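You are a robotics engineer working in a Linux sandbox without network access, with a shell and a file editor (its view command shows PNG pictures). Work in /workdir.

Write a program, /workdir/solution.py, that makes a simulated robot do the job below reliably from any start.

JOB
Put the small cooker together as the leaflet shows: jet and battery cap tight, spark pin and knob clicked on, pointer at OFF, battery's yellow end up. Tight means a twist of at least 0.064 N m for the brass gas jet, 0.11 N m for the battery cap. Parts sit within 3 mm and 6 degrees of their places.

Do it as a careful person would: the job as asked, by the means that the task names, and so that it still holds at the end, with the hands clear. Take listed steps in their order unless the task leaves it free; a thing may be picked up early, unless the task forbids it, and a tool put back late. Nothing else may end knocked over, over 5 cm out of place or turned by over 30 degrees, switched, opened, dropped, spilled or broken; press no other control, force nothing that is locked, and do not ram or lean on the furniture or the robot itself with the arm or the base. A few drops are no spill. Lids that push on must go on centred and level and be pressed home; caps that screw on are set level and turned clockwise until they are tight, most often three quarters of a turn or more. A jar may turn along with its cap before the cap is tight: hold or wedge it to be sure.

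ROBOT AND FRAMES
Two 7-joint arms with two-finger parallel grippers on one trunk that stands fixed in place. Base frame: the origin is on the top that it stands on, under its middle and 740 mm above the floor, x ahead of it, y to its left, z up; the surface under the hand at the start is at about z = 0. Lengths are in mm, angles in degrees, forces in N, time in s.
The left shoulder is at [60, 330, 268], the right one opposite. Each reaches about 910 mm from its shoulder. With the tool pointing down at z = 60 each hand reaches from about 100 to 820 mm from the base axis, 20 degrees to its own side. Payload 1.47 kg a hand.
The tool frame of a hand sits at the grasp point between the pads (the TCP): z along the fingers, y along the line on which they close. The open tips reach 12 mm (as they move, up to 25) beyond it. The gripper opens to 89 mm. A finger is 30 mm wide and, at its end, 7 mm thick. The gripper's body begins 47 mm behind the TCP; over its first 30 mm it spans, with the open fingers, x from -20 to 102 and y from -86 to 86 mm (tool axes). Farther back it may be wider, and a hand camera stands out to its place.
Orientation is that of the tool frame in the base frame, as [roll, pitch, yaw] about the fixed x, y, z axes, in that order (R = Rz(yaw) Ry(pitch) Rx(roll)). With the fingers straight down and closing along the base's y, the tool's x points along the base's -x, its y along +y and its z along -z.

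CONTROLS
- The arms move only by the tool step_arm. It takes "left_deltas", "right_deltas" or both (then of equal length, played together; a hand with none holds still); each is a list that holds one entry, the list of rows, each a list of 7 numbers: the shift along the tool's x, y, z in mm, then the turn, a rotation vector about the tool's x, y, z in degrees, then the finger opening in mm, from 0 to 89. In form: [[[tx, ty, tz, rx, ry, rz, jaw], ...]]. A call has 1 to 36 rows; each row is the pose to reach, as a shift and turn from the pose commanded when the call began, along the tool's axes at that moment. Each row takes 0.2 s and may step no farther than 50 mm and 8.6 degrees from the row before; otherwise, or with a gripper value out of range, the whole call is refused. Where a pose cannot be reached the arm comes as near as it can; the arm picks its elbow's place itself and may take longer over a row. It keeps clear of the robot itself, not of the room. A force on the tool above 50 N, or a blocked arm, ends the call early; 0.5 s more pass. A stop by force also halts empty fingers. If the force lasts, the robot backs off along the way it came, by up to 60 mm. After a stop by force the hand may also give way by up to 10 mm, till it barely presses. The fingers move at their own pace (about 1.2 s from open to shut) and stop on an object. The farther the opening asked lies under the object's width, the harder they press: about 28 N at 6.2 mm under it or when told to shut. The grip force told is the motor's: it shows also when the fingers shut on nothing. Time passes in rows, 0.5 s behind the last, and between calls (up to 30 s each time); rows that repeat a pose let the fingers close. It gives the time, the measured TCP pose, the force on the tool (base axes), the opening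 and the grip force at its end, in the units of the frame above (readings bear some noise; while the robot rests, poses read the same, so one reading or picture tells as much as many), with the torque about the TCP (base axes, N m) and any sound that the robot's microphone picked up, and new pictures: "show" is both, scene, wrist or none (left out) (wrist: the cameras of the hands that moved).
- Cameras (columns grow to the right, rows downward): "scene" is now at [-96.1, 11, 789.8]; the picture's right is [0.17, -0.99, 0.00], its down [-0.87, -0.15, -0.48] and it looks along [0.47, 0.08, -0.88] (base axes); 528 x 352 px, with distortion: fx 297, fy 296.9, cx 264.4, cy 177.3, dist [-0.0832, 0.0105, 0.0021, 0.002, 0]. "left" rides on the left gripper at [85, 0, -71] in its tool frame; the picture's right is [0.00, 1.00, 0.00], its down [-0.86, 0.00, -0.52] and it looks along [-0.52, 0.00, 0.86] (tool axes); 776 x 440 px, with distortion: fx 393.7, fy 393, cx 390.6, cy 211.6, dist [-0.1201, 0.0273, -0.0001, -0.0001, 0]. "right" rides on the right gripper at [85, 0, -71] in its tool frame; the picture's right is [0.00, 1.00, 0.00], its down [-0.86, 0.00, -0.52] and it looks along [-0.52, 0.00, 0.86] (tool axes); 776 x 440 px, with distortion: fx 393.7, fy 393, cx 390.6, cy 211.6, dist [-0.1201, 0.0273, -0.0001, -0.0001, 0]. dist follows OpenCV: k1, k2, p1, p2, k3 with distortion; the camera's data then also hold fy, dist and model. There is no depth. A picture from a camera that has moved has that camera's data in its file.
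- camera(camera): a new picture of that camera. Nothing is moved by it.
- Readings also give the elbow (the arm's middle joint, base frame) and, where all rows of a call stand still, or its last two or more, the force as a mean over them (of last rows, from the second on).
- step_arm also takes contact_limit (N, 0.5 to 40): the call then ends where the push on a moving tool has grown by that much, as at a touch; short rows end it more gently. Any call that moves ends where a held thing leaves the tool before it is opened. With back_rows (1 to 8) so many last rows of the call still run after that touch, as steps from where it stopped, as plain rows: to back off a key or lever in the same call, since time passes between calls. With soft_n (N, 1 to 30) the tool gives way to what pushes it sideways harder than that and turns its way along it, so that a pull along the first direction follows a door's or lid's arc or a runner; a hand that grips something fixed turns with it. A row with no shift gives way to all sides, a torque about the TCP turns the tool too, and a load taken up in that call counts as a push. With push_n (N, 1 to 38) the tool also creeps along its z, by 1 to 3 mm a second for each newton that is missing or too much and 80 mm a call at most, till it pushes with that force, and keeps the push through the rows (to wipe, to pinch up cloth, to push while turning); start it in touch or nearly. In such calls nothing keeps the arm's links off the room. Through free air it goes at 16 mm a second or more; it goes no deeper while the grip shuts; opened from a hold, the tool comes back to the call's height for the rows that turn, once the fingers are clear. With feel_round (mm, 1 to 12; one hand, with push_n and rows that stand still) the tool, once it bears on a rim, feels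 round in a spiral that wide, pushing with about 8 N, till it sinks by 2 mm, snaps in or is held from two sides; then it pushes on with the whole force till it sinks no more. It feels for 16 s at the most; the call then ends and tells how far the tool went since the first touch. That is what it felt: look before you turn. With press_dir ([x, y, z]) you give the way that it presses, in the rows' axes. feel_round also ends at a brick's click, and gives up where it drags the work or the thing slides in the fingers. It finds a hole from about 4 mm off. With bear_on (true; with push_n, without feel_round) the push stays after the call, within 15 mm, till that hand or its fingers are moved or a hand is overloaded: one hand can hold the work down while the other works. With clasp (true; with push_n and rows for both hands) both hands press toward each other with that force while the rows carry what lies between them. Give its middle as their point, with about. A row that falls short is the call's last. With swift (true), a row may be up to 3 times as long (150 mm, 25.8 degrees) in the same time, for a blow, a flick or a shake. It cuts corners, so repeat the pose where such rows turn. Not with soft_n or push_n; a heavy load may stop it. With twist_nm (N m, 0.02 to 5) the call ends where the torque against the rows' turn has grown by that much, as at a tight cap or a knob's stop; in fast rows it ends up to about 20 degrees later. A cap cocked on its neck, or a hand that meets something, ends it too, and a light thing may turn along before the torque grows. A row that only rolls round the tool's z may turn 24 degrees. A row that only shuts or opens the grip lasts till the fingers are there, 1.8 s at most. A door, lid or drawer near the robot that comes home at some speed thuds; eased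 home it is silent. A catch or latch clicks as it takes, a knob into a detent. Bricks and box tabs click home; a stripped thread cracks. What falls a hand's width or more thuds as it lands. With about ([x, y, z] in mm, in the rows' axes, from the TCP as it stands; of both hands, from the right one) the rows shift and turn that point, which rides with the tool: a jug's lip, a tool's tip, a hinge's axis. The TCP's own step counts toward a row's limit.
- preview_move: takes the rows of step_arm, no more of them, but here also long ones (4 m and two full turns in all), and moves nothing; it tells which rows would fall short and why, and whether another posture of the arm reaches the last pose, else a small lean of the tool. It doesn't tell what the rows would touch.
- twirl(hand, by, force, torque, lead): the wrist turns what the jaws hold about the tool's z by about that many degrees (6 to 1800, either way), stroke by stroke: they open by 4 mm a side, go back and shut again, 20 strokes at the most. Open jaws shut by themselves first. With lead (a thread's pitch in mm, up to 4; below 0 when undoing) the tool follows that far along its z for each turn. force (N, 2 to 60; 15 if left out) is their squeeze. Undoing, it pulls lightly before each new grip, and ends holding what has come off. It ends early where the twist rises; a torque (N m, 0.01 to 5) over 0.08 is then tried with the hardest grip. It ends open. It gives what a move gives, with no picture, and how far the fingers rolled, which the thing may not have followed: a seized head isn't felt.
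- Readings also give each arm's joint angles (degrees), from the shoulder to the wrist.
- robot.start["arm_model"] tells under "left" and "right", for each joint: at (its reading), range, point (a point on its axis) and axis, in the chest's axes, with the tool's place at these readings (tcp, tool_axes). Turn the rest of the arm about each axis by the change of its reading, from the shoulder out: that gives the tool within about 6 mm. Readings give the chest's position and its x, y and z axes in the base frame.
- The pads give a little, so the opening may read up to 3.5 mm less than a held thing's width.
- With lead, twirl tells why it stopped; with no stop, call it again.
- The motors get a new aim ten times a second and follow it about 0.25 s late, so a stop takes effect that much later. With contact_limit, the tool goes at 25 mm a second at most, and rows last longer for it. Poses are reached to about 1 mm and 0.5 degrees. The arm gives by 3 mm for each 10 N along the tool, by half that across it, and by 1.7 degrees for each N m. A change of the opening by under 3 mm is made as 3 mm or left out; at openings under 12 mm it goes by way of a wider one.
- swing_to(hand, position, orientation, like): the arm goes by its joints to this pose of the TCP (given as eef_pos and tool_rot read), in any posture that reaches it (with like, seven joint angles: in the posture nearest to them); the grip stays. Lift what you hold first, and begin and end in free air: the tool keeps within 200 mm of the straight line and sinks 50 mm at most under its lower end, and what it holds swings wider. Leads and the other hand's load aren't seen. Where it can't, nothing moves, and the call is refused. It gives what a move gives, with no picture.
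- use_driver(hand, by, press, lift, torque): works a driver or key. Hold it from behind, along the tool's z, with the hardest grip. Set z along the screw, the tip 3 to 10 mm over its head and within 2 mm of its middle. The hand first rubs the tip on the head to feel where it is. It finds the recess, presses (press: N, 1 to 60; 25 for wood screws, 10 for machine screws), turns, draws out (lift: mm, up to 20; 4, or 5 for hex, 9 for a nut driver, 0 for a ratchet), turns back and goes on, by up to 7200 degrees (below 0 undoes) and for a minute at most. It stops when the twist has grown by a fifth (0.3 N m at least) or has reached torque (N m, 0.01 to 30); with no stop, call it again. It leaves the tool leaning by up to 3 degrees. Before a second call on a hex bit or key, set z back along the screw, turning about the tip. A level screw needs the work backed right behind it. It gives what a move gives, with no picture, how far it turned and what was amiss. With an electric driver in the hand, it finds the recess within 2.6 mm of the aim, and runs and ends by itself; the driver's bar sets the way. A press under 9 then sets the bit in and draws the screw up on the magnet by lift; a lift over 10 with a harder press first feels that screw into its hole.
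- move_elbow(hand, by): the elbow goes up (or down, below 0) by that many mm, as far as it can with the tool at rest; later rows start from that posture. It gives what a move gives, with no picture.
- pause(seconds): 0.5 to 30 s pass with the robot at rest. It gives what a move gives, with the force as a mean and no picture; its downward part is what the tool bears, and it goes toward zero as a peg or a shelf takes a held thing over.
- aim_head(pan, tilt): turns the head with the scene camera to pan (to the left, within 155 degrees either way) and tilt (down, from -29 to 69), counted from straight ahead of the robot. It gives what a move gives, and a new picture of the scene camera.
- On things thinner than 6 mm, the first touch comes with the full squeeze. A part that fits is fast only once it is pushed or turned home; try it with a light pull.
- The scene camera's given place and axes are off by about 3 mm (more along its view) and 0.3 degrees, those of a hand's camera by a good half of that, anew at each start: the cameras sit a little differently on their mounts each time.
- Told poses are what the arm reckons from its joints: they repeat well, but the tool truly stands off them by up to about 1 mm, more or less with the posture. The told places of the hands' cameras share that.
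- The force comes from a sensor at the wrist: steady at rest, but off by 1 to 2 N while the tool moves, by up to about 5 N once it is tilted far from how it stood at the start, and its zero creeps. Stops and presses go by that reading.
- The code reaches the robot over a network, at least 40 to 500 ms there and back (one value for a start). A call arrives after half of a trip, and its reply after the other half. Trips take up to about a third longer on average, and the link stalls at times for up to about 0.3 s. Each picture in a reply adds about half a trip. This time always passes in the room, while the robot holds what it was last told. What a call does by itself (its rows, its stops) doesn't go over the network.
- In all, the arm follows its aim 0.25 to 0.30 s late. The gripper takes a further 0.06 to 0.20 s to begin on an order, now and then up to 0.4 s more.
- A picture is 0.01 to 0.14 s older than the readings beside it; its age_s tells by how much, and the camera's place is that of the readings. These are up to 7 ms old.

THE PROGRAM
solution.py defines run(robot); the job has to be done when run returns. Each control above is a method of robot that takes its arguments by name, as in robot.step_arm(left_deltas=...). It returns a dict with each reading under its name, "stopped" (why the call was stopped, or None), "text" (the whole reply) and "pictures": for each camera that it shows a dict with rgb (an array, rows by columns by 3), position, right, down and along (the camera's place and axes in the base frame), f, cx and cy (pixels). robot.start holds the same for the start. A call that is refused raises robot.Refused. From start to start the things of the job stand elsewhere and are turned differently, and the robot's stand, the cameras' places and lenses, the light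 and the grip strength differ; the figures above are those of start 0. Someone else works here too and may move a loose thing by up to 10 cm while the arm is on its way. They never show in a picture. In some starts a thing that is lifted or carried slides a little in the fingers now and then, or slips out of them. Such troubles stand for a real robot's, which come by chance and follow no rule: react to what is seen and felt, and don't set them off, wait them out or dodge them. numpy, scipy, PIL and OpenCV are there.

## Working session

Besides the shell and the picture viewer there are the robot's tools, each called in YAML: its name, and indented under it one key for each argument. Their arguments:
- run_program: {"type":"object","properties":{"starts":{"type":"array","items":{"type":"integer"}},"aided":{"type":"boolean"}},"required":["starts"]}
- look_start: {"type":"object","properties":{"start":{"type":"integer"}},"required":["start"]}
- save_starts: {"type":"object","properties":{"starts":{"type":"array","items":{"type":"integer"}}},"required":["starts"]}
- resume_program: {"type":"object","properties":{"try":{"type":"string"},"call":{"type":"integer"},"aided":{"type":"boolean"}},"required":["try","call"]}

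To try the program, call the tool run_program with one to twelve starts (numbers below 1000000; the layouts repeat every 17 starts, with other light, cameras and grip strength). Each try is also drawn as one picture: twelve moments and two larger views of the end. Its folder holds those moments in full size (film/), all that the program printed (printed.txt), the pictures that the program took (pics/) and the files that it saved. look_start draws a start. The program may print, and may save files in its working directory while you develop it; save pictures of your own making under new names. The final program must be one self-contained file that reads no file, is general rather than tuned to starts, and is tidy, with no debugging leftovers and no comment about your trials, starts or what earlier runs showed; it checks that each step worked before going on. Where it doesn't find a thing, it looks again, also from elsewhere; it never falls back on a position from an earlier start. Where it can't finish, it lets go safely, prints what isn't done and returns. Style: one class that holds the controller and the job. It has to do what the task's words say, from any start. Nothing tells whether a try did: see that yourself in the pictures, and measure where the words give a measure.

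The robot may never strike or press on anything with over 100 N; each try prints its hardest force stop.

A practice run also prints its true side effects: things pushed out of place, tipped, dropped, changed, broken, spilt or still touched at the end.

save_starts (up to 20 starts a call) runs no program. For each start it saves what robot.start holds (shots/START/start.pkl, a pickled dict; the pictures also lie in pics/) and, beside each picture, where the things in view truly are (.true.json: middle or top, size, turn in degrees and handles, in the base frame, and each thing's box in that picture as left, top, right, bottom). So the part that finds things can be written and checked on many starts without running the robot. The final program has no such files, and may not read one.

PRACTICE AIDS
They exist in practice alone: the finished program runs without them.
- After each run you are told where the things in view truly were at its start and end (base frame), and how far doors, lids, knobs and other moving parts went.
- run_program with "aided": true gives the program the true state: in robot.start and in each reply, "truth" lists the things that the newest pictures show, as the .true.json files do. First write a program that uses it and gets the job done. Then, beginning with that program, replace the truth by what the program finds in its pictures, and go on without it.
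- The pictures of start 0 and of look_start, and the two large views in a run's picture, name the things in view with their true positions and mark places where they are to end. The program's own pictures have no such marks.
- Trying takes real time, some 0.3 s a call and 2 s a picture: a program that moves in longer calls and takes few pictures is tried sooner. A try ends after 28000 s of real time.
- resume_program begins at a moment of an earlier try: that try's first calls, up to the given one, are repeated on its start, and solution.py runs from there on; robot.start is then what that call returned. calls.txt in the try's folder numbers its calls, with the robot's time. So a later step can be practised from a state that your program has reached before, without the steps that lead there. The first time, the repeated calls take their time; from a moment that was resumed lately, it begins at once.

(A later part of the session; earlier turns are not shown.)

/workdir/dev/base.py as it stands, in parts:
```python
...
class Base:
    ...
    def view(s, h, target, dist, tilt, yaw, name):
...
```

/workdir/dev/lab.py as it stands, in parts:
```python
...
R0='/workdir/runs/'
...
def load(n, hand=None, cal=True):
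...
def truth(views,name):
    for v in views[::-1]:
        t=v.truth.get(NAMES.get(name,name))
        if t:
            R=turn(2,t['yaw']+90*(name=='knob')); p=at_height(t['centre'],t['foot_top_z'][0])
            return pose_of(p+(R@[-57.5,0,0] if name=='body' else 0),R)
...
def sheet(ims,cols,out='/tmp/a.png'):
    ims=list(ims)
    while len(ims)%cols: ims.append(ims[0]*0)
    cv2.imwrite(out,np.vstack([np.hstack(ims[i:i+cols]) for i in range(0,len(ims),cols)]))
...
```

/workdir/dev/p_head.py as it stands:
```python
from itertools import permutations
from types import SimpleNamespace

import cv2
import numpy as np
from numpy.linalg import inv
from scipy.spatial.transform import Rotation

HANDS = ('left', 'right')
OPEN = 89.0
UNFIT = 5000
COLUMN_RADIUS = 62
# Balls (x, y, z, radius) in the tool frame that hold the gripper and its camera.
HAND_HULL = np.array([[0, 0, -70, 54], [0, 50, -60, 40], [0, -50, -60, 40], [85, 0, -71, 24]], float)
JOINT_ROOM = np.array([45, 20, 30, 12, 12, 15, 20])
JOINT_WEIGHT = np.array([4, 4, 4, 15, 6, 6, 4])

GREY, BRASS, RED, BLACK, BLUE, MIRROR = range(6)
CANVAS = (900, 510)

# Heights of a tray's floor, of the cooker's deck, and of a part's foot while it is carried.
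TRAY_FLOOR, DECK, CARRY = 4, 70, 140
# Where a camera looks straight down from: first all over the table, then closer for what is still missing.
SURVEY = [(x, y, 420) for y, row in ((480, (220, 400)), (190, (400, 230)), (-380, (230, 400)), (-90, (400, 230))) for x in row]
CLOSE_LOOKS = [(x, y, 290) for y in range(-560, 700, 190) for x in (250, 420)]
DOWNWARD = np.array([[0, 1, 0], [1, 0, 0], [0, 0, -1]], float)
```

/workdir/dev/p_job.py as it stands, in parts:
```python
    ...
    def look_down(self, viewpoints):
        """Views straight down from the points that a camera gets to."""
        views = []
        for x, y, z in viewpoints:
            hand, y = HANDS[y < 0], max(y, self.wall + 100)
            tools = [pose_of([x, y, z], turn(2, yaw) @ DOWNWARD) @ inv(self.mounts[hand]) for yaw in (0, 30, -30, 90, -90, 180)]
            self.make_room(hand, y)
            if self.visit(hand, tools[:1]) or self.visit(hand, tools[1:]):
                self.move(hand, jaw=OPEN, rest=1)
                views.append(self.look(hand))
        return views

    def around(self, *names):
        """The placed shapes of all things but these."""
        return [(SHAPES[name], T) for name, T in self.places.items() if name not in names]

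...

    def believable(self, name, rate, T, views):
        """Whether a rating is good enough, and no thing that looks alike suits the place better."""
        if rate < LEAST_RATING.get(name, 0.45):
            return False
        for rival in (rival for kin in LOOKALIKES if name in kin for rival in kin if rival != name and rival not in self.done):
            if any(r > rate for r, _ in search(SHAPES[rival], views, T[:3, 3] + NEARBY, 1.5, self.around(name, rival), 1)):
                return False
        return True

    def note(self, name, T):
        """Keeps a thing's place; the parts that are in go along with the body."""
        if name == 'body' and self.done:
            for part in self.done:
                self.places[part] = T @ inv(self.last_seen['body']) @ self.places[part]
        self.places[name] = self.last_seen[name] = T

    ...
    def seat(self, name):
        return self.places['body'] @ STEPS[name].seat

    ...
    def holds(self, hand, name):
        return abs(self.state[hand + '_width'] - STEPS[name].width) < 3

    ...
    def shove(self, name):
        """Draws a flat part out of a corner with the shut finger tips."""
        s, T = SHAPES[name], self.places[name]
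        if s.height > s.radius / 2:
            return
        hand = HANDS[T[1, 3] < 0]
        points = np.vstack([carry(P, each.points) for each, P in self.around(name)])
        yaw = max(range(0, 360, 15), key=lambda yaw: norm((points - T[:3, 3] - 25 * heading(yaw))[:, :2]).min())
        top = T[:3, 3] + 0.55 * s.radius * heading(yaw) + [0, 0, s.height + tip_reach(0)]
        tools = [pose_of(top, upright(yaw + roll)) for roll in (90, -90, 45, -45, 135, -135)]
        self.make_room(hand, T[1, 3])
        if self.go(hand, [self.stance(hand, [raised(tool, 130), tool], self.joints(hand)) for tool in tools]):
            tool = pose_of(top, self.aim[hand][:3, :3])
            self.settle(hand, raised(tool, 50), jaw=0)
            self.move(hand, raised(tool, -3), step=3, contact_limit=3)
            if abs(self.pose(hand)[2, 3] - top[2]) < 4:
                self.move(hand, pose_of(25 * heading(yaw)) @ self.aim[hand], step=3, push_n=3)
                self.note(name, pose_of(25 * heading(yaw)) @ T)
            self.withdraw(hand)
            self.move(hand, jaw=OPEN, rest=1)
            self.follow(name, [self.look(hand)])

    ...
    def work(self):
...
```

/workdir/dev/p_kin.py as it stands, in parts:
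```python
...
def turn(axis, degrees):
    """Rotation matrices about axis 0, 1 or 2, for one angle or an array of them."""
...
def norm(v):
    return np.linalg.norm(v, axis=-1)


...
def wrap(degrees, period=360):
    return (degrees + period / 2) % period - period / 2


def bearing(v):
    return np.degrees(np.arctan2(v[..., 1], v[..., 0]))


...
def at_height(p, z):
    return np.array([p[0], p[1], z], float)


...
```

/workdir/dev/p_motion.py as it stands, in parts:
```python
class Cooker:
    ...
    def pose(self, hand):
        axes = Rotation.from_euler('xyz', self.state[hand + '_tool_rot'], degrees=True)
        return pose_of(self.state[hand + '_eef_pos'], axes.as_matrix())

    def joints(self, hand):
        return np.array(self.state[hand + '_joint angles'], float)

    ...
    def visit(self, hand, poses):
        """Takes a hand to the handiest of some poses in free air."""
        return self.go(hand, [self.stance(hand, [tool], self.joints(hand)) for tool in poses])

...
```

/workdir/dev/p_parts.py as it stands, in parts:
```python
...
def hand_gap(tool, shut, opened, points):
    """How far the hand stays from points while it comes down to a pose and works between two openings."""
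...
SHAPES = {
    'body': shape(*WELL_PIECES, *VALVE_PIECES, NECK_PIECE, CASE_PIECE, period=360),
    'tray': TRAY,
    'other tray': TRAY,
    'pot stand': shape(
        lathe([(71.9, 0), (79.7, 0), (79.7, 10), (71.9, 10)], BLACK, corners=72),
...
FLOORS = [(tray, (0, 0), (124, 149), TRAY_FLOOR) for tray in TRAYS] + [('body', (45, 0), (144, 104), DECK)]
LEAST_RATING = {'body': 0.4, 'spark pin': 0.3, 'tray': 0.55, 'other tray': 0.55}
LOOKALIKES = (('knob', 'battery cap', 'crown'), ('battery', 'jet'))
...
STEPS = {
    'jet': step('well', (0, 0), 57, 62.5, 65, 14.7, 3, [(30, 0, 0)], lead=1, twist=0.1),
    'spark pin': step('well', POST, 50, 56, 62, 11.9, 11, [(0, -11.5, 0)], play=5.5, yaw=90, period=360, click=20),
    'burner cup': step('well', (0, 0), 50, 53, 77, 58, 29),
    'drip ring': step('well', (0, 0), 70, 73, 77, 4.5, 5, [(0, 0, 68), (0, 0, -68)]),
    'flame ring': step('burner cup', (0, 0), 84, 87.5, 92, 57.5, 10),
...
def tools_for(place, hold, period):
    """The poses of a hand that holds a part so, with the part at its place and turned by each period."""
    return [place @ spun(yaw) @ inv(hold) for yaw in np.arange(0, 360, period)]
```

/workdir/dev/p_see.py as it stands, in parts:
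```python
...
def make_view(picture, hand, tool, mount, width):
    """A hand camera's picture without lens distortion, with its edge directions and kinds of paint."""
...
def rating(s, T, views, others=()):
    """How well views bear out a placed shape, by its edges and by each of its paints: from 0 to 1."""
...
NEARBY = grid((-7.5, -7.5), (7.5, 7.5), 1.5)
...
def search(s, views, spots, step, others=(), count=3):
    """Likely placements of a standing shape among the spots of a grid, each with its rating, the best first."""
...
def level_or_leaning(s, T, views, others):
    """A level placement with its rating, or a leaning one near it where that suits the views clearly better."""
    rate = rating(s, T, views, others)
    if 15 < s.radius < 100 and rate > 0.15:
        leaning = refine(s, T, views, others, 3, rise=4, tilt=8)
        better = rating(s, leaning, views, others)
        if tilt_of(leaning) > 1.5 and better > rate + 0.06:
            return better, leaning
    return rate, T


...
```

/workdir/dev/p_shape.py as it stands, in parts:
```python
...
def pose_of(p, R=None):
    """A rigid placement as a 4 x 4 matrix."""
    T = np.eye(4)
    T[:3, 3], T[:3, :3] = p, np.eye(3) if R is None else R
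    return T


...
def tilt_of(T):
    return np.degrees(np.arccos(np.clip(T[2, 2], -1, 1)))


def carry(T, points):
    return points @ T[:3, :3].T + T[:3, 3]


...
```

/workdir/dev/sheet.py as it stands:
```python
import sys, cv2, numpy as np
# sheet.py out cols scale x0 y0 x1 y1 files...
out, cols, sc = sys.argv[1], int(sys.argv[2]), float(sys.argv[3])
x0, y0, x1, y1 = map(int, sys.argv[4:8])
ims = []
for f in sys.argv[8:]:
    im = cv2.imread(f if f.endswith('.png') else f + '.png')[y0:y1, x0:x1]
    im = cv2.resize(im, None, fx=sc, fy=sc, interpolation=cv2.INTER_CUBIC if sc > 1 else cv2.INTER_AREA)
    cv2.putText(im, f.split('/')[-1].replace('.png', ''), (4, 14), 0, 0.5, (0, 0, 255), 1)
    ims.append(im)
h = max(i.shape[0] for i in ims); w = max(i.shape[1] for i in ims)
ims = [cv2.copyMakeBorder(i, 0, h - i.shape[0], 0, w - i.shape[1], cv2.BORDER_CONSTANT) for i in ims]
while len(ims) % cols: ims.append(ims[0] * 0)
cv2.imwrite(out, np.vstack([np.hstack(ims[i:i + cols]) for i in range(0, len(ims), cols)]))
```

```bash
cd /workdir/dev; cat > debug.py <<'EOF'


# ======== development wrapper (not part of the final program)
import pickle, time, os, traceback
np.set_printoptions(precision=1, suppress=True, linewidth=200)
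TRUE_NAMES = {'body': 'small cooker body', 'jet': 'brass gas jet', 'flame ring': 'brass flame ring', 'crown': 'burner crown', 'collar': 'knob collar', 'knob': 'flame knob', 'battery': 'ignition battery', 'pot stand': 'round pot stand'}
LOG = open('log.txt', 'w')
def log(*a): print(*a, file=LOG, flush=True)
def six(T): return np.r_[T[:3, 3], Rotation.from_matrix(T[:3, :3]).as_rotvec(degrees=True)]
class Proxy:
    def __init__(s, robot, n): s.r, s.n, s.Refused, s.start, s.truth, s.fresh = robot, n, robot.Refused, robot.start, {}, set()
    def __getattr__(s, k):
        def f(**kw):
            try: o = getattr(s.r, k)(**kw)
            except s.r.Refused as e: s.n += 1; log('   refused', s.n, k, str(e)[:90]); raise
            s.n += 1
            if k == 'camera': s.truth = {t['name']: t for t in o.get('truth') or []}; return o
            h = kw.get('hand') or ('left' if 'left_deltas' in kw else 'right')
            opts = {a: b for a, b in kw.items() if a not in ('left_deltas', 'right_deltas', 'hand', 'position', 'orientation', 'like')}
            R = Rotation.from_euler('xyz', o[h + '_tool_rot'], degrees=True).as_matrix()
            log('   #%d t%.0f %s %s' % (s.n, o['t'], h[0], k[:5]), np.array(o[h + '_eef_pos']), 'yaw%.0f tilt%.0f' % (bearing(-R[:, 0]), np.degrees(np.arccos(-R[2, 2]))), 'F', np.array(o[h + '_force']), 'Tz%.2f w%.1f' % (o[h + '_ft_torque'][2], o[h + '_width']),
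                opts or '', 'STOP ' + o['stopped'][-70:] if o['stopped'] else '', 'HEARD %s' % o['heard'] if o.get('heard') else '', 'rolled %s' % o['fingers rolled'] if 'fingers rolled' in o else '', np.round(o[h + '_joint angles']).astype(int) if k == 'swing_to' else '')
            return o
        return f
class Debug(Cooker):
    meta = []; cur = ''
    def true(s, name):
        t = s.robot.truth.get(TRUE_NAMES.get(name, name))
        if t:
            R = turn(2, t['yaw'] + 90 * (name == 'knob')); p = at_height(t['centre'], t['foot_top_z'][0])
            return pose_of(p + (R @ [-57.5, 0, 0] if name == 'body' else 0), R), t['tilt']
    def err(s, name, T):
        t = s.true(name)
        if not t: return ''
        c = carry(T, [0, 0, SHAPES[name].height / 2 * (name != 'body')])
        return 'err %s yaw%.1f truetilt %s' % (np.r_[(c - t[0][:3, 3])[:2], T[2, 3] - t[0][2, 3]], wrap(bearing(T[:, 0]) - bearing(t[0][:, 0]), SHAPES[name].period or 1e-9), t[1])
    def look(s, hand):
        v = super().look(hand); v.n = s.robot.n
        s.meta.append(dict(n=v.n, hand=hand, tool=v.tool, mount=s.mounts[hand], width=s.state[hand + '_width'], cur=s.cur, truth=s.robot.truth, places=dict(s.places), done=list(s.done)))
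        pickle.dump(s.meta, open('meta.pkl', 'wb')); log('   #%d look' % v.n); return v
    def believable(s, name, rate, T, views):
        ok = super().believable(name, rate, T, views)
        log('  see', name, '%.2f' % rate, ok, T[:3, 3], 'yaw%.1f tilt%.1f' % (bearing(T[:, 0]), tilt_of(T)), s.err(name, T), [v.n for v in views]); return ok
    def in_hand(s, name, held, view):
        new = super().in_hand(name, held, view); t = s.true(name); view.held = held
        s.meta[-1]['held'] = held
        log('  held', name, new[:3, 3], 'was', held[:3, 3], 'lean', six(new @ inv(held))[3:], s.err(name, view.tool @ new)); return new
    def seen_seat(s, name, views):
        T = super().seen_seat(name, views); t = s.true('body')
        log('  seat', name, T[:3, 3], 'body-based', s.seat(name)[:3, 3], 'true', (t[0] @ STEPS[name].seat)[:3, 3] if t else ''); return T
    def plan(s, name, margin):
        t = time.time(); p = super().plan(name, margin)
        log('  plan', name, 'margin', margin, None if p is None else (p[0], p[1][:3, 3], 'cost %.0f' % min(c for c, _ in p[2])), '%.1fs' % (time.time() - t)); return p
    def travel(s, hand, goal):
        ok = super().travel(hand, goal)
        if not ok or np.abs(s.joints(hand) - goal).max() > 20: log('  TRAVEL', ok, hand, np.round(goal), np.round(s.joints(hand)))
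        return ok
    def calibrate(s, hand):
        m = s.mounts[hand]; super().calibrate(hand); log('  calibrated', hand, np.round(six(inv(m) @ s.mounts[hand]), 2).tolist(), s.err('body', s.places['body']))
    def is_home(s, name):
        ok = super().is_home(name); log('  home', name, ok, six(inv(s.seat(name)) @ s.places[name])); return ok
    def enter(s, hand, name, held, tool, zero):
        n = s.robot.n; ok = super().enter(hand, name, held, tool, zero); log('  enter', name, ok, 'foot %.1f' % (s.pose(hand) @ held)[2, 3], 'calls', s.robot.n - n); s.extra += s.robot.n - n > 1; return ok
    def grip(s, hand, name, hold, margin):
        s.tries += 1; held = super().grip(hand, name, hold, margin); log('  grip', name, held is not None); return held
    def survey(s):
        if not s.resumed: super().survey(); log('  table', s.wall, s.left_end, s.front)
    def assemble(s, name):
        if name in s.done: return
        if name == STOP_AT: raise RuntimeError('dev stop')
        s.cur = name; s.tries = s.extra = 0; t = time.time()
        pickle.dump((s.robot.n, {k: v for k, v in vars(s).items() if k not in ('robot', 'resumed')}), open('state_%s.pkl' % name.replace(' ', ''), 'wb'))
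        log('STEP', name, 'call', s.robot.n, 'real %.0f' % (time.time() - T0))
        super().assemble(name)
        if s.tries > 1 or s.extra: print(name, 'tries', s.tries, 'felt', s.extra)
T0 = time.time()
def run(robot):
    if RESUME:
        n, saved = pickle.load(open(RESUME, 'rb')); c = Debug.__new__(Debug); vars(c).update(saved); c.robot = Proxy(robot, n); c.resumed = True
    else:
        c = Debug(Proxy(robot, 0)); c.resumed = False
    try: c.work()
    except Exception: log(traceback.format_exc()); print(traceback.format_exc()[-600:])
    print('done', len(c.done), 'calls', c.robot.n, 'real %.0f' % (time.time() - T0))
EOF
cat > mk <<'EOF'
#!/bin/bash
# mk [final | RESUME_PKL [STOP_AT]]
cd /workdir; cat dev/p_head.py dev/p_kin.py dev/p_shape.py dev/p_parts.py dev/p_see.py dev/p_motion.py dev/p_job.py > solution.py
if [ "$1" != final ]; then cat dev/debug.py >> solution.py; echo "RESUME='$1'; STOP_AT='$2'" >> solution.py; fi
python3 -m py_compile solution.py; python3 -m pyflakes solution.py 2>/dev/null | head
EOF
./mk; wc /workdir/solution.py
```

```text
 1353  9137 71223 /workdir/solution.py
```

run_program:
  starts: [5]
  aided: true

```text
start 5: the program ran to its end; ended at 137 s after 72 calls; force stops 0; side effects: none; picture: runs/027_start5/film.png
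truly, at the start (base frame, mm): small cooker body middle [312.0, 97.0, 45.0], turned -15.0 degrees; burner cup middle [124.0, 553.0, 21.0], turned -43.0 degrees; drip ring middle [387.0, -180.0, 10.0], turned -85.0 degrees; brass flame ring middle [253.0, 432.0, 14.0], turned -90.0 degrees; burner crown middle [253.0, 358.0, 13.0], turned -90.0 degrees; round pot stand middle [398.0, 440.0, 29.0], turned -90.0 degrees; knob collar middle [222.0, -142.0, 9.0], turned 87.0 degrees; ignition battery middle [442.0, -291.0, 29.0], turned -85.0 degrees; brass gas jet middle [302.0, -303.0, 14.0], turned 95.0 degrees; spark pin middle [372.0, -297.0, 26.0], turned 95.0 degrees; flame knob middle [254.0, -255.0, 18.0], turned 13.0 degrees; battery cap middle [238.0, -309.0, 17.0], turned 95.0 degrees; fittings tray middle [335.0, -215.0, 9.0], turned -85.0 degrees; leaflet middle [628.0, 145.0, 133.0], turned -91.0 degrees; burner tray middle [353.0, 440.0, 7.0], turned -90.0 degrees
truly, at the end (base frame, mm): small cooker body middle [312.0, 97.0, 45.0], turned -15.0 degrees; burner cup middle [124.0, 553.0, 21.0], turned -43.0 degrees; drip ring middle [387.0, -180.0, 10.0], turned -85.0 degrees; brass flame ring middle [253.0, 432.0, 14.0], turned -90.0 degrees; burner crown middle [253.0, 358.0, 13.0], turned -90.0 degrees; round pot stand middle [398.0, 440.0, 29.0], turned -90.0 degrees; knob collar middle [222.0, -142.0, 9.0], turned 87.0 degrees; ignition battery middle [442.0, -291.0, 29.0], turned -85.0 degrees; brass gas jet middle [302.0, -303.0, 14.0], turned 95.0 degrees; spark pin middle [372.0, -297.0, 26.0], turned 95.0 degrees; flame knob middle [254.0, -255.0, 18.0], turned 13.0 degrees; battery cap middle [238.0, -309.0, 17.0], turned 95.0 degrees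; fittings tray middle [335.0, -215.0, 9.0], turned -85.0 degrees; leaflet middle [628.0, 145.0, 133.0], turned -91.0 degrees; burner tray middle [353.0, 440.0, 7.0], turned -90.0 degrees
~~~~~~^^
  File "solution.py", line 1335, in survey
    if not s.resumed: super().survey(); log('  table', s.wall, s.left_end, s.front)
                      ~~~~~~~~~~~~~~^^
  File "solution.py", line 981, in survey
    self.seek(name)
    ~~~~~~~~~^^^^^^
  File "solution.py", line 920, in seek
    self.recognise(missing, self.look_down(viewpoints))
                            ~~~~~~~~~~~~~~^^^^^^^^^^^^
  File "solution.py", line 856, in look_down
    hand, y = HANDS[y < 0], max(y, self.wall + 100)
              ~~~~~^^^^^^^
TypeError: tuple indices must be integers or slices, not numpy.bool

done 0 calls 72 real 162
```

```bash
cd /workdir; cut -c1-200 runs/027_start5/log.txt | grep -v "step_" | head -90; tail -3 runs/027_start5/calls.txt
```

```text
   #1 t2 r swing [ 359.5 -375.7  300.3] yaw-90 tilt0 F [ 0.  -0.1  0. ] Tz0.00 w88.9     [-10 -35   1 136   0  79 -99]
   #2 t10 l swing [254.6 480.2 315.1] yaw0 tilt31 F [-0.1 -0.2 -0.1] Tz-0.01 w88.9     [-34 -23   8 125 -11 106 152]
   #4 look
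   #5 t14 l swing [435.4 480.  314.9] yaw-0 tilt31 F [-0.2 -0.5  0.2] Tz-0.04 w88.9     [-29  12  15  88 -11 111 165]
   #7 look
   #8 t23 l swing [435.  190.2 314.7] yaw0 tilt31 F [ 0.  -0.3 -0.1] Tz-0.03 w88.9     [  19   11   -4   89    9  110 -165]
   #10 look
   #11 t27 l swing [264.6 190.2 314.2] yaw-0 tilt31 F [ 0.3  0.  -0.1] Tz-0.01 w88.9     [  27  -22   -4  124   11  106 -156]
   #13 look
   #14 t31 l swing [360.3 380.5 300.2] yaw45 tilt0 F [ 0.2 -0.3 -0.6] Tz0.02 w88.9     [  -8  -35   -2  136   -1   78 -144]
   #15 t35 r swing [ 355.3 -278.1  239.8] yaw155 tilt0 F [0.2 0.  0.2] Tz0.00 w88.9     [  7 -34   2 146   2  69  34]
   #16 t38 r swing [ 267.2 -378.7  316.5] yaw0 tilt31 F [0.2 0.1 0.3] Tz0.01 w88.9     [-21 -26  10 126  -2 110 167]
   #18 look
   #19 t42 r swing [ 355.7 -278.1  239.8] yaw20 tilt0 F [ 0.2 -0.1  0.1] Tz-0.01 w88.9     [  6 -34   4 146   2  69 168]
   #20 t45 r swing [ 436.6 -379.5  315.9] yaw-0 tilt31 F [0.1 0.  0.2] Tz0.01 w88.9     [ 22   8 -30  93   0 110 171]
   #22 look
   #23 t54 r swing [437.1 -89.3 316.4] yaw0 tilt31 F [0.1 0.  0.4] Tz0.00 w88.9     [  31   18   -7   79   15  111 -155]
   #25 look
   #26 t58 r swing [265.9 -89.5 316. ] yaw-0 tilt31 F [ 0.3 -0.1  0.3] Tz0.00 w88.9     [  42  -12   -6  116   17  102 -144]
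   #28 look
  see body 0.41 True [256.1 111.3  -0.8] yaw-15.0 tilt0.0 err [-0.3 -0.6 -0.8] yaw-0.0 truetilt 0 [4, 7, 10, 13, 18, 22, 25, 28]
   #29 t67 l swing [360.  411.1 299.5] yaw45 tilt0 F [-0.4 -0.2 -0.4] Tz0.01 w88.9     [ -14  -33   -1  135    0   78 -150]
   #30 t69 r swing [256.2 111.5 149.9] yaw21 tilt0 F [0.2 0.  0.1] Tz0.00 w88.9     [  63    8    3  121   -1   52 -134]
   #32 look
   #33 t74 r swing [255.9 111.8 149.8] yaw-69 tilt0 F [0.1 0.1 0.2] Tz0.00 w88.9     [ 66   8   0 121   0  51 -45]
   #35 look
   #36 t79 r swing [256.2 111.7 150.3] yaw-159 tilt0 F [0.2 0.1 0. ] Tz-0.01 w88.9     [ 70   8  -4 121   1  51  44]
   #38 look
   #39 t84 r swing [256.  111.3 149.9] yaw111 tilt0 F [ 0.1 -0.1  0.2] Tz0.00 w88.9     [ 68   8  -1 121   0  51 135]
   #41 look
   #42 t87 r swing [256.3 111.7 260. ] yaw126 tilt0 F [ 0.2 -0.2 -0.1] Tz-0.01 w88.9     [ 66   1   0 110   0  68 120]
   #44 look
   #45 t93 r swing [256.2 111.  260.2] yaw-114 tilt0 F [ 0.2 -0.1  0.1] Tz0.00 w88.9     [ 62   1   4 110   0  68   0]
   #47 look
   #48 t98 r swing [255.6 111.7 260.2] yaw6 tilt0 F [0.2 0.1 0.1] Tz0.00 w88.9     [  58    1    8  110    0   68 -120]
   #50 look
  calibrated right [1.84, -2.42, 0.72, 0.06, -0.05, -0.08] err [0.5 0.4 0. ] yaw-0.5 truetilt 0
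   #51 t103 r swing [ 359.3 -376.   299.4] yaw-90 tilt0 F [0.1 0.1 0. ] Tz0.00 w88.9     [-10 -35   1 136   0  79 -99]
   #52 t106 l swing [256.4 112.5 149.9] yaw-3 tilt0 F [ 0.1 -1.2  0.1] Tz0.01 w88.9     [  48  -30    0  158    0   52 -135]
   #54 look
   #55 t110 l swing [256.7 112.3 149.8] yaw87 tilt0 F [-0.3 -0.5  0. ] Tz0.00 w88.9     [ 47 -30   1 158   0  52 -45]
   #57 look
   #58 t115 l swing [256.5 112.5 150.4] yaw177 tilt0 F [-0.3 -0.3 -0.1] Tz0.00 w88.9     [ 46 -30   2 158   1  52  44]
   #60 look
   #61 t120 l swing [256.7 112.4 150.1] yaw-93 tilt0 F [-0.1 -0.4 -0.3] Tz0.01 w88.9     [ 45 -30   3 158   2  52 134]
   #63 look
   #64 t124 l swing [257.  112.5 260.1] yaw-108 tilt0 F [-0.1 -0.4 -0.1] Tz0.00 w88.9     [ 47 -37   1 144   1  73 120]
   #66 look
   #67 t130 l swing [257.1 112.4 260.2] yaw132 tilt0 F [-0.5 -0.5 -0.3] Tz0.00 w88.9     [ 47 -36   0 144   0  73  -1]
   #69 look
   #70 t135 l swing [256.7 112.4 260.1] yaw12 tilt0 F [-0.1 -0.2  0. ] Tz0.00 w88.9     [  49  -36   -1  144    0   73 -120]
   #72 look
  calibrated left [-0.05, -0.74, 1.86, -0.2, -0.04, -0.03] err [-0.   1.4  0. ] yaw-0.5 truetilt 0
  see tray 0.78 True [353.2 440.5  -0.6] yaw89.9 tilt0.0  [4, 7, 10, 13, 18, 22, 25, 28]
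  see other tray 0.75 True [ 336.3 -214.2    0.4] yaw94.8 tilt0.0  [4, 7, 10, 13, 18, 22, 25, 28]
  see pot stand 0.74 True [397.1 441.    4.5] yaw-0.0 tilt0.0 err [-0.9  1.   0.5] yaw-0.0 truetilt 0 [4, 7, 10, 13, 18, 22, 25, 28]
  see drip ring 0.69 True [ 387.4 -180.4    1.9] yaw0.0 tilt0.0 err [ 0.4 -0.4 -2.1] yaw-0.0 truetilt 0 [4, 7, 10, 13, 18, 22, 25, 28]
  see collar 0.88 True [ 222.  -141.9    2.4] yaw0.0 tilt0.0 err [ 0.   0.1 -1.6] yaw0.0 truetilt 0 [4, 7, 10, 13, 18, 22, 25, 28]
  see flame ring 0.88 True [252.2 433.    5.2] yaw0.0 tilt0.0 err [-0.8  1.   1.2] yaw0.0 truetilt 0 [4, 7, 10, 13, 18, 22, 25, 28]
  see burner cup 0.77 True [123.9 553.8   2.2] yaw-0.0 tilt0.0 err [-0.1  0.8  2.2] yaw-0.0 truetilt 0 [4, 7, 10, 13, 18, 22, 25, 28]
  see knob 0.67 False [ 253.9 -254.8    3.2] yaw102.0 tilt0.0 err [-0.1  0.2 -0.8] yaw-1.0 truetilt 0 [4, 7, 10, 13, 18, 22, 25, 28]
  see knob 0.28 False [252.2 358.    4.5] yaw46.2 tilt0.0 err [ -1.8 613.    0.5] yaw-56.8 truetilt 0 [4, 7, 10, 13, 18, 22, 25, 28]
  see knob 0.20 False [ 234.7 -308.9    4. ] yaw41.6 tilt0.0 err [-19.3 -53.9   0. ] yaw-61.4 truetilt 0 [4, 7, 10, 13, 18, 22, 25, 28]
  see battery cap 0.82 True [ 237.4 -308.6    3. ] yaw-0.0 tilt0.0 err [-0.6  0.4 -1. ] yaw-0.0 truetilt 0 [4, 7, 10, 13, 18, 22, 25, 28]
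  see crown 0.80 True [251.7 360.1   4.9] yaw0.2 tilt7.2 err [-0.9  1.2  0.9] yaw-0.0 truetilt 0 [4, 7, 10, 13, 18, 22, 25, 28]
  see battery 0.57 True [ 441.8 -291.1    3.5] yaw0.0 tilt0.0 err [-0.2 -0.1 -0.5] yaw-0.0 truetilt 0 [4, 7, 10, 13, 18, 22, 25, 28]
  see jet 0.63 True [ 302.5 -303.1    3.4] yaw38.5 tilt0.0  [4, 7, 10, 13, 18, 22, 25, 28]
  see spark pin 0.43 True [ 372.4 -297.     3.8] yaw-0.0 tilt0.0 err [ 0.4 -0.  -0.2] yaw-0.0 truetilt 0 [4, 7, 10, 13, 18, 22, 25, 28]
Traceback (most recent call last):
  File "solution.py", line 1350, in run
    try: c.work()
         ~~~~~~^^
  File "solution.py", line 1257, in work
    self.survey()
    ~~~~~~~~~~~^^
  File "solution.py", line 1335, in survey
    if not s.resumed: super().survey(); log('  table', s.wall, s.left_end, s.front)
                      ~~~~~~~~~~~~~~^^
  File "solution.py", line 981, in survey
    self.seek(name)
    ~~~~~~~~~^^^^^^
  File "solution.py", line 920, in seek
    self.recognise(missing, self.look_down(viewpoints))
                            ~~~~~~~~~~~~~~^^^^^^^^^^^^
  File "solution.py", line 856, in look_down
    hand, y = HANDS[y < 0], max(y, self.wall + 100)
              ~~~~~^^^^^^^
TypeError: tuple indices must be integers or slices, not numpy.bool

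70 135.1 s swing_to
71 136.4 s step_arm
72 136.8 s camera
```

```bash
cd /workdir/dev; cat > ed.py <<'EOF'
def sub(f, *pairs):
    s = open('/workdir/dev/' + f).read()
    for a, b in zip(pairs[::2], pairs[1::2]):
        assert s.count(a) == 1, (s.count(a), a)
        s = s.replace(a, b)
    open('/workdir/dev/' + f, 'w').write(s)
def between(f, a, b, new):
    s = open('/workdir/dev/' + f).read()
    i = s.index(a); j = s.index(b, i) if b else len(s)
    open('/workdir/dev/' + f, 'w').write(s[:i] + new + s[j:])
EOF
python3 - <<'EOF'
from ed import *
sub('p_job.py',"HANDS[y < 0]","HANDS[int(y < 0)]","HANDS[T[1, 3] < 0]","HANDS[int(T[1, 3] < 0)]",
"for yaw in (0, 30, -30, 90, -90, 180)]","for yaw in (0, 25, -25, 90, -90, 180)]","tools[:1]) or self.visit(hand, tools[1:])","tools[:3]) or self.visit(hand, tools[3:])")
between('p_job.py',"    def believable(","    def note(",'''    def believable(self, name, rate, T, views):
        """Whether a rating is good enough, and no thing that looks alike suits the place better."""
        lead = rate - LEAST_RATING[name]
        rivals = [rival for kin in LOOKALIKES if name in kin for rival in kin if rival != name and rival not in self.done]
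        return lead > 0 and not any(
            other - LEAST_RATING[rival] > lead for rival in rivals
            for other, _ in search(SHAPES[rival], views, T[:3, 3] + NEARBY, 1.5, self.around(name, rival), 1))

''')
sub('p_parts.py',"LEAST_RATING = {'body': 0.4, 'spark pin': 0.3, 'tray': 0.55, 'other tray': 0.55}",
"LEAST_RATING = dict.fromkeys(SHAPES, 0.42) | {'body': 0.3, 'spark pin': 0.3, 'tray': 0.55, 'other tray': 0.55, 'crown': 0.58, 'battery cap': 0.55}")
sub('p_see.py',"""    rate = rating(s, T, views, others)
    if 15 < s.radius < 100 and rate > 0.15:
""","""    rate = rating(s, T, views, others)
    gaps = [norm((carry(P, each.points) - T[:3, 3])[:, :2]).min() for each, P in others]
    if 15 < s.radius < 100 and rate > 0.15 and min(gaps, default=np.inf) < s.radius:
""",'''"""A level placement with its rating, or a leaning one near it where that suits the views clearly better."""''','''"""A level placement with its rating, or one that leans on a thing beside it where that suits the views clearly better."""''')
EOF
./mk
```

```text
(no output)
```

run_program:
  starts: [5]
  aided: true

```text
start 5: the program ran to its end; ended at 178 s after 88 calls; force stops 0; side effects: none; picture: runs/028_start5/film.png
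truly, at the start (base frame, mm): small cooker body middle [312.0, 97.0, 45.0], turned -15.0 degrees; burner cup middle [124.0, 553.0, 21.0], turned -43.0 degrees; drip ring middle [387.0, -180.0, 10.0], turned -85.0 degrees; brass flame ring middle [253.0, 432.0, 14.0], turned -90.0 degrees; burner crown middle [253.0, 358.0, 13.0], turned -90.0 degrees; round pot stand middle [398.0, 440.0, 29.0], turned -90.0 degrees; knob collar middle [222.0, -142.0, 9.0], turned 87.0 degrees; ignition battery middle [442.0, -291.0, 29.0], turned -85.0 degrees; brass gas jet middle [302.0, -303.0, 14.0], turned 95.0 degrees; spark pin middle [372.0, -297.0, 26.0], turned 95.0 degrees; flame knob middle [254.0, -255.0, 18.0], turned 13.0 degrees; battery cap middle [238.0, -309.0, 17.0], turned 95.0 degrees; fittings tray middle [335.0, -215.0, 9.0], turned -85.0 degrees; leaflet middle [628.0, 145.0, 133.0], turned -91.0 degrees; burner tray middle [353.0, 440.0, 7.0], turned -90.0 degrees
truly, at the end (base frame, mm): small cooker body middle [312.0, 97.0, 45.0], turned -15.0 degrees; burner cup middle [124.0, 553.0, 21.0], turned -43.0 degrees; drip ring middle [387.0, -180.0, 10.0], turned -85.0 degrees; brass flame ring middle [253.0, 432.0, 14.0], turned -90.0 degrees; burner crown middle [253.0, 358.0, 13.0], turned -90.0 degrees; round pot stand middle [398.0, 440.0, 29.0], turned -90.0 degrees; knob collar middle [222.0, -142.0, 9.0], turned 87.0 degrees; ignition battery middle [442.0, -291.0, 29.0], turned -85.0 degrees; brass gas jet middle [365.0, -271.0, 14.0], turned 103.0 degrees; spark pin middle [372.0, -297.0, 26.0], turned 95.0 degrees; flame knob middle [254.0, -255.0, 18.0], turned 13.0 degrees; battery cap middle [238.0, -309.0, 17.0], turned 95.0 degrees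; burner tray middle [353.0, 440.0, 7.0], turned -90.0 degrees; fittings tray middle [335.0, -215.0, 9.0], turned -85.0 degrees; leaflet middle [628.0, 145.0, 133.0], turned -91.0 degrees
Stopped: the jet would not go into its place. Not done: jet, spark pin, burner cup, drip ring, flame ring, crown, collar, knob, battery, battery cap, pot stand.
done 0 calls 88 real 187
```

```bash
cd /workdir; sed -n '/table/,$p' runs/028_start5/log.txt | cut -c1-200 | head -60; cat >> dev/lab.py <<'EOF'
import json
def metas(run):
    return {m['n']:m for m in pickle.load(open(R0+run+'/meta.pkl','rb'))}
def got(run,n,mount=None):
    m=metas(run)[n]; base=R0+run+'/pics/%03d_%s'%(n,m['hand'])
    pic=json.load(open(base+'.json')); pic['rgb']=cv2.imread(base+'.png')[:,:,::-1]
    v=make_view(pic,m['hand'],m['tool'],m['mount'] if mount is None else mount,m['width']); v.name='%s#%d'%(run[:3],n); v.truth=m['truth']; v.rgb=(v.tone/16)**2-25; v.m=m; v.raw=pic['rgb']
    return v
EOF
cat > dev/pv <<'EOF'
#!/bin/bash
# pv RUN cols scale n...
r=$(ls -d /workdir/runs/$1* | head -1); c=$2; s=$3; shift 3; f=""
for n in "$@"; do f="$f $(ls $r/pics/$(printf %03d $n)_*.png | head -1)"; done
python3 /workdir/dev/sheet.py /tmp/a.png $c $s 0 0 776 440 $f
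EOF
chmod +x dev/pv; cat runs/028_start5/pics/004_left.json | head -c 700
```

```text
  table -524 798.7559146545533 523.2402001812393
STEP jet call 71 real 154
  plan jet margin 0.8 ('right', array([-0.,  0., 28.]), 'cost 174') 0.1s
   #72 t153 l swing [359.5 414.  299.8] yaw45 tilt0 F [ 0.2  0.  -0.5] Tz0.00 w88.9     [ -14  -33   -1  135    0   78 -150]
   #73 t154 r swing [ 302.3 -303.3  167.9] yaw-52 tilt0 F [ 0.2 -0.2  0.1] Tz0.00 w88.9     [   9  -45   -3  164   -2   61 -119]
   #74 t157 r step_ [ 302.1 -303.4  167.9] yaw-52 tilt0 F [ 0.2 -0.2  0.1] Tz-0.01 w50.0     
   #75 look
  see jet 0.71 True [ 302.7 -303.1    2.7] yaw34.5 tilt0.0 err [ 0.7 -0.1 -1.3] yaw-0.5 truetilt 0 [75]
   #76 t159 r step_ [ 302.6 -302.9   87. ] yaw-56 tilt0 F [ 0.2 -0.1  0.2] Tz0.00 w24.1     
   #77 look
  see jet 0.71 True [ 302.8 -303.1    2.5] yaw34.9 tilt0.0 err [ 0.8 -0.1 -1.5] yaw-0.1 truetilt 0 [75, 77]
   #78 t161 r step_ [ 302.5 -302.9   86.9] yaw-55 tilt0 F [ 0.2 -0.3  0.2] Tz0.00 w24.1     
   #79 t162 r step_ [ 302.5 -302.9   86.9] yaw-55 tilt0 F [ 0.2 -0.3  0.1] Tz-0.01 w24.1     
   #80 t164 r step_ [ 303.9 -303.6   86.6] yaw-55 tilt0 F [0.2 0.  0. ] Tz0.00 w24.1     
   #81 t167 r step_ [ 302.5 -302.9   30.5] yaw-55 tilt0 F [ 0.3 -0.2  0.3] Tz0.01 w24.1 {'contact_limit': 6}    
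   #82 t169 r step_ [ 302.5 -302.9   30.6] yaw-55 tilt0 F [ 0.3 -0.1  0.1] Tz0.00 w24.1     
   #83 t170 r step_ [ 302.8 -304.    30.6] yaw-55 tilt0 F [0.3 0.2 0.2] Tz0.01 w24.1     
   #84 look
  see jet 0.35 False [ 302.8 -303.2    2.3] yaw35.0 tilt0.0 err [-62.2 -32.2  -1.7] yaw-8.0 truetilt 0 [75, 77, 84]
  see jet 0.69 True [ 365.1 -271.2    2.5] yaw42.7 tilt0.0 err [ 0.1 -0.2 -1.5] yaw-0.3 truetilt 0 [84]
  grip jet False
   #85 t172 r step_ [ 302.8 -303.9   30.6] yaw-55 tilt0 F [0.4 0.  0.2] Tz0.01 w24.1     
   #86 t174 r step_ [ 303.  -303.8   50.3] yaw-55 tilt0 F [ 0.2  0.  -0.1] Tz0.00 w24.1     
   #87 t176 r step_ [ 303.3 -303.7  190.2] yaw-55 tilt0 F [0.3 0.2 0.1] Tz0.00 w24.1     
  plan jet margin 0.8 None 0.0s
  plan jet margin 0.8 None 0.0s
  plan jet margin 0.8 None 0.0s
  plan jet margin 0.8 None 0.0s
  plan jet margin 0.8 None 0.0s
  plan jet margin 0.8 None 0.0s
  plan jet margin 0.8 None 0.0s
   #88 t178 r swing [ 300.  -380.   300.1] yaw-90 tilt0 F [0.1 0.2 0.1] Tz0.00 w24.1     [ -10  -48   -1  143    0   84 -101]cat: runs/028_start5/pics/004_left.json: No such file or directory
```

```bash
cd /workdir/dev; ls ../runs/028_start5/pics | head -12 | tr '\n' ' '; cat > t18.py <<'EOF'
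from lab import *
m=metas('028_start5')[84]; P=m['places']; 
T=pose_of([365.1,-271.2,2.5],turn(2,42.7)); st=STEPS['jet']
for tool in tools_for(T,st.holds[0],60):
    print(round(bearing(-tool[:,0])),{n:round(hand_gap(tool,st.width,st.opening,carry(Q,SHAPES[n].points)),1) for n,Q in P.items() if n in('spark pin','drip ring','other tray','battery')})
EOF
python3 t18.py
cat > /workdir/solution.py <<'EOF'
import numpy as np
np.set_printoptions(precision=2, suppress=True, linewidth=170)
def run(robot):
    for hand in ('right','left'):
        p0=np.array(robot.start[hand+'_eef_pos'])
        for ax in (0,1):
            out=[]
            for d in [0.25]*8+[-0.25]*8:
                r=[0]*6+[89]; r[ax]=d
                o=robot.step_arm(**{hand+'_deltas':[[r,r]]}); out.append((np.array(o[hand+'_eef_pos'])-p0)[ax]*(-1,1)[ax])
            print(hand,ax,np.array(out))
        out=[]
        for d in [0.6,-0.6,0.6,-0.6,1,-1,1,-1,2,-2,2,-2]:
            r=[0,d,0,0,0,0,89]
            o=robot.step_arm(**{hand+'_deltas':[[r,r]]}); out.append((np.array(o[hand+'_eef_pos'])-p0)[1])
        print(hand,np.array(out))
EOF
```

```text
000_left.json 000_left.png 000_right.json 000_right.png 000_scene.json 000_scene.png 005_left.json 005_left.png 009_left.json 009_left.png 013_left.json 013_left.png 73 {'other tray': np.float64(30.5), 'drip ring': np.float64(8.4), 'battery': np.float64(18.1), 'spark pin': np.float64(0.6)}
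133 {'other tray': np.float64(25.1), 'drip ring': np.float64(-0.7), 'battery': np.float64(23.5), 'spark pin': np.float64(-1.9)}
-167 {'other tray': np.float64(30.7), 'drip ring': np.float64(-0.1), 'battery': np.float64(23.5), 'spark pin': np.float64(-10.7)}
-107 {'other tray': np.float64(30.5), 'drip ring': np.float64(8.4), 'battery': np.float64(18.1), 'spark pin': np.float64(0.6)}
-47 {'other tray': np.float64(25.1), 'drip ring': np.float64(-0.7), 'battery': np.float64(23.5), 'spark pin': np.float64(-1.9)}
13 {'other tray': np.float64(30.7), 'drip ring': np.float64(-0.1), 'battery': np.float64(23.5), 'spark pin': np.float64(-10.7)}
```

run_program:
  starts: [5]
  aided: true

```text
start 5: the program ran to its end; ended at 117 s after 88 calls; force stops 0; side effects: none; picture: runs/029_start5/film.png
truly, at the start (base frame, mm): small cooker body middle [312.0, 97.0, 45.0], turned -15.0 degrees; burner cup middle [124.0, 553.0, 21.0], turned -43.0 degrees; drip ring middle [387.0, -180.0, 10.0], turned -85.0 degrees; brass flame ring middle [253.0, 432.0, 14.0], turned -90.0 degrees; burner crown middle [253.0, 358.0, 13.0], turned -90.0 degrees; round pot stand middle [398.0, 440.0, 29.0], turned -90.0 degrees; knob collar middle [222.0, -142.0, 9.0], turned 87.0 degrees; ignition battery middle [442.0, -291.0, 29.0], turned -85.0 degrees; brass gas jet middle [302.0, -303.0, 14.0], turned 95.0 degrees; spark pin middle [372.0, -297.0, 26.0], turned 95.0 degrees; flame knob middle [254.0, -255.0, 18.0], turned 13.0 degrees; battery cap middle [238.0, -309.0, 17.0], turned 95.0 degrees; fittings tray middle [335.0, -215.0, 9.0], turned -85.0 degrees; leaflet middle [628.0, 145.0, 133.0], turned -91.0 degrees; burner tray middle [353.0, 440.0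, 7.0], turned -90.0 degrees
truly, at the end (base frame, mm): small cooker body middle [312.0, 97.0, 45.0], turned -15.0 degrees; burner cup middle [124.0, 553.0, 21.0], turned -43.0 degrees; drip ring middle [387.0, -180.0, 10.0], turned -85.0 degrees; brass flame ring middle [253.0, 432.0, 14.0], turned -90.0 degrees; burner crown middle [253.0, 358.0, 13.0], turned -90.0 degrees; round pot stand middle [398.0, 440.0, 29.0], turned -90.0 degrees; knob collar middle [222.0, -142.0, 9.0], turned 87.0 degrees; ignition battery middle [442.0, -291.0, 29.0], turned -85.0 degrees; brass gas jet middle [302.0, -303.0, 14.0], turned 95.0 degrees; spark pin middle [372.0, -297.0, 26.0], turned 95.0 degrees; flame knob middle [254.0, -255.0, 18.0], turned 13.0 degrees; battery cap middle [238.0, -309.0, 17.0], turned 95.0 degrees; fittings tray middle [335.0, -215.0, 9.0], turned -85.0 degrees; leaflet middle [628.0, 145.0, 133.0], turned -91.0 degrees; burner tray middle [353.0, 440.0, 7.0], turned -90.0 degrees
right 0 [ 0.1  0.1  1.   0.9  0.9  0.9  0.9  0.9  0.9  0.9  0.9  0.9  0.9 -0.1 -0.  -0. ]
right 1 [0.2 0.2 0.2 1.2 1.1 1.1 1.1 1.1 1.1 1.1 1.1 1.1 1.1 0.2 0.3 0.3]
right [ 0.3  0.3  0.3  0.3  1.2 -0.1  1.1  0.2  2.5  0.1  2.6  0. ]
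left 0 [-0.  -0.  -0.   0.7  0.6  0.7  0.7  0.7  0.6  0.6  0.7  0.7  0.7 -0.2 -0.1 -0.1]
left 1 [0.  0.  0.  0.  0.9 0.9 0.9 0.9 0.9 0.9 0.9 0.9 0.9 0.  0.  0. ]
left [ 0.   0.   0.   0.   1.   0.1  1.1  0.   2.3 -0.1  2.2 -0.3]
```

```bash
cat > /workdir/solution.py <<'EOF'
import numpy as np
np.set_printoptions(precision=1, suppress=True, linewidth=220)
def run(robot):
    hand='right'; p0=np.array(robot.start[hand+'_eef_pos'])
    def go(*rows):
        o=robot.step_arm(**{hand+'_deltas':[[[*r,0,0,0,89] for r in rows]]}); return (np.array(o[hand+'_eef_pos'])-p0)*[-1,1,-1]
    print('creep',np.array([go((0,d,0),(0,d,0))[1] for d in [0.25]*20+[-0.25]*20]))
    out=np.array([go((0,d,-3),(0,d,0),(0,d,0)) for d in [0.25]*10+[-0.25]*10]); print('via up3\n',out.T)
    out=np.array([go((0,d+3,0),(0,d,0),(0,d,0)) for d in [0.25]*10+[-0.25]*10]); print('via side3\n',out.T)
    out=np.array([go(*[(0,d,-k*1.5) for k in (1,2,3,4,3,2,1,0,0)]) for d in [0.25]*10+[-0.25]*10]); print('via slow\n',out.T)
EOF
```

```text
(no output)
```

run_program:
  starts: [5]
  aided: true

```text
start 5: the program ran to its end; ended at 169 s after 100 calls; force stops 0; side effects: none; picture: runs/030_start5/film.png
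truly, at the start (base frame, mm): small cooker body middle [312.0, 97.0, 45.0], turned -15.0 degrees; burner cup middle [124.0, 553.0, 21.0], turned -43.0 degrees; drip ring middle [387.0, -180.0, 10.0], turned -85.0 degrees; brass flame ring middle [253.0, 432.0, 14.0], turned -90.0 degrees; burner crown middle [253.0, 358.0, 13.0], turned -90.0 degrees; round pot stand middle [398.0, 440.0, 29.0], turned -90.0 degrees; knob collar middle [222.0, -142.0, 9.0], turned 87.0 degrees; ignition battery middle [442.0, -291.0, 29.0], turned -85.0 degrees; brass gas jet middle [302.0, -303.0, 14.0], turned 95.0 degrees; spark pin middle [372.0, -297.0, 26.0], turned 95.0 degrees; flame knob middle [254.0, -255.0, 18.0], turned 13.0 degrees; battery cap middle [238.0, -309.0, 17.0], turned 95.0 degrees; fittings tray middle [335.0, -215.0, 9.0], turned -85.0 degrees; leaflet middle [628.0, 145.0, 133.0], turned -91.0 degrees; burner tray middle [353.0, 440.0, 7.0], turned -90.0 degrees
truly, at the end (base frame, mm): small cooker body middle [312.0, 97.0, 45.0], turned -15.0 degrees; burner cup middle [124.0, 553.0, 21.0], turned -43.0 degrees; drip ring middle [387.0, -180.0, 10.0], turned -85.0 degrees; brass flame ring middle [253.0, 432.0, 14.0], turned -90.0 degrees; burner crown middle [253.0, 358.0, 13.0], turned -90.0 degrees; round pot stand middle [398.0, 440.0, 29.0], turned -90.0 degrees; knob collar middle [222.0, -142.0, 9.0], turned 87.0 degrees; ignition battery middle [442.0, -291.0, 29.0], turned -85.0 degrees; brass gas jet middle [302.0, -303.0, 14.0], turned 95.0 degrees; spark pin middle [372.0, -297.0, 26.0], turned 95.0 degrees; flame knob middle [254.0, -255.0, 18.0], turned 13.0 degrees; battery cap middle [238.0, -309.0, 17.0], turned 95.0 degrees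; fittings tray middle [335.0, -215.0, 9.0], turned -85.0 degrees; leaflet middle [628.0, 145.0, 133.0], turned -91.0 degrees; burner tray middle [353.0, 440.0, 7.0], turned -90.0 degrees
creep [-0.2 -0.2 -0.2  1.   0.9  0.9  0.9  0.9  2.1  2.   2.   2.3  2.3  3.4  3.3  3.3  3.3  3.3  4.4  4.4  4.4  4.4  3.2  3.3  3.3  3.3  3.3  2.2  2.2  2.2  2.2  2.2  1.   1.   1.   1.   1.   1.   0.1  0.1]
via up3
 [[-0.1 -0.3 -0.4 -0.6 -0.4 -0.5  0.7  0.6  0.4  0.2 -0.  -0.1 -0.  -0.1 -0.2 -0.  -0.2 -0.3 -0.3 -0.5]
 [ 0.1  0.2  0.6  0.8  1.   1.   2.   1.9  1.9  1.5  1.5  1.5  1.3  1.3  1.3  0.8  0.8  0.9  0.2  0.2]
 [ 0.1 -0.2 -0.   0.3  0.3  0.1 -0.7 -0.2 -0.4 -0.  -0.3 -0.5 -0.2 -0.4 -0.2 -0.2 -0.3 -0.  -0.  -0.2]]
via side3
 [[-0.3  0.2  0.1  0.5 -0.5 -0.3 -0.2 -0.5 -0.3 -0.1 -0.3 -0.3 -0.2 -0.1 -0.3 -0.2 -0.3 -0.1  0.4 -0.3]
 [ 0.2  0.2  0.1  1.1  1.2  1.3  1.4  1.7  2.   2.   2.2  2.   1.9  1.8  0.9  1.2  0.5  0.7  0.5  0. ]
 [-0.1 -0.  -0.   0.2  0.2  0.4  0.4  0.4 -0.2 -0.  -0.2 -0.1 -0.   0.1  0.5  0.6  0.3  0.5  0.6 -0.2]]
via slow
 [[-0.4 -0.2 -0.5 -0.4 -0.3 -0.1  0.2  0.4  0.2  0.2 -0.1 -0.6 -0.5  0.4  0.2  0.2  0.1  0.2 -0.5 -0.4]
 [ 0.4  0.5  0.6  0.7  0.9  1.1  1.7  1.8  1.9  2.2  2.   1.6  1.7  1.7  1.2  1.3  0.7  0.8  0.   0.1]
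 [-0.2 -0.1 -0.3 -0.  -0.1 -0.3 -0.3 -0.   0.1 -0.2 -0.3 -0.3 -0.3 -0.   0.1 -0.1 -0.1 -0.  -0.4 -0.3]]
```

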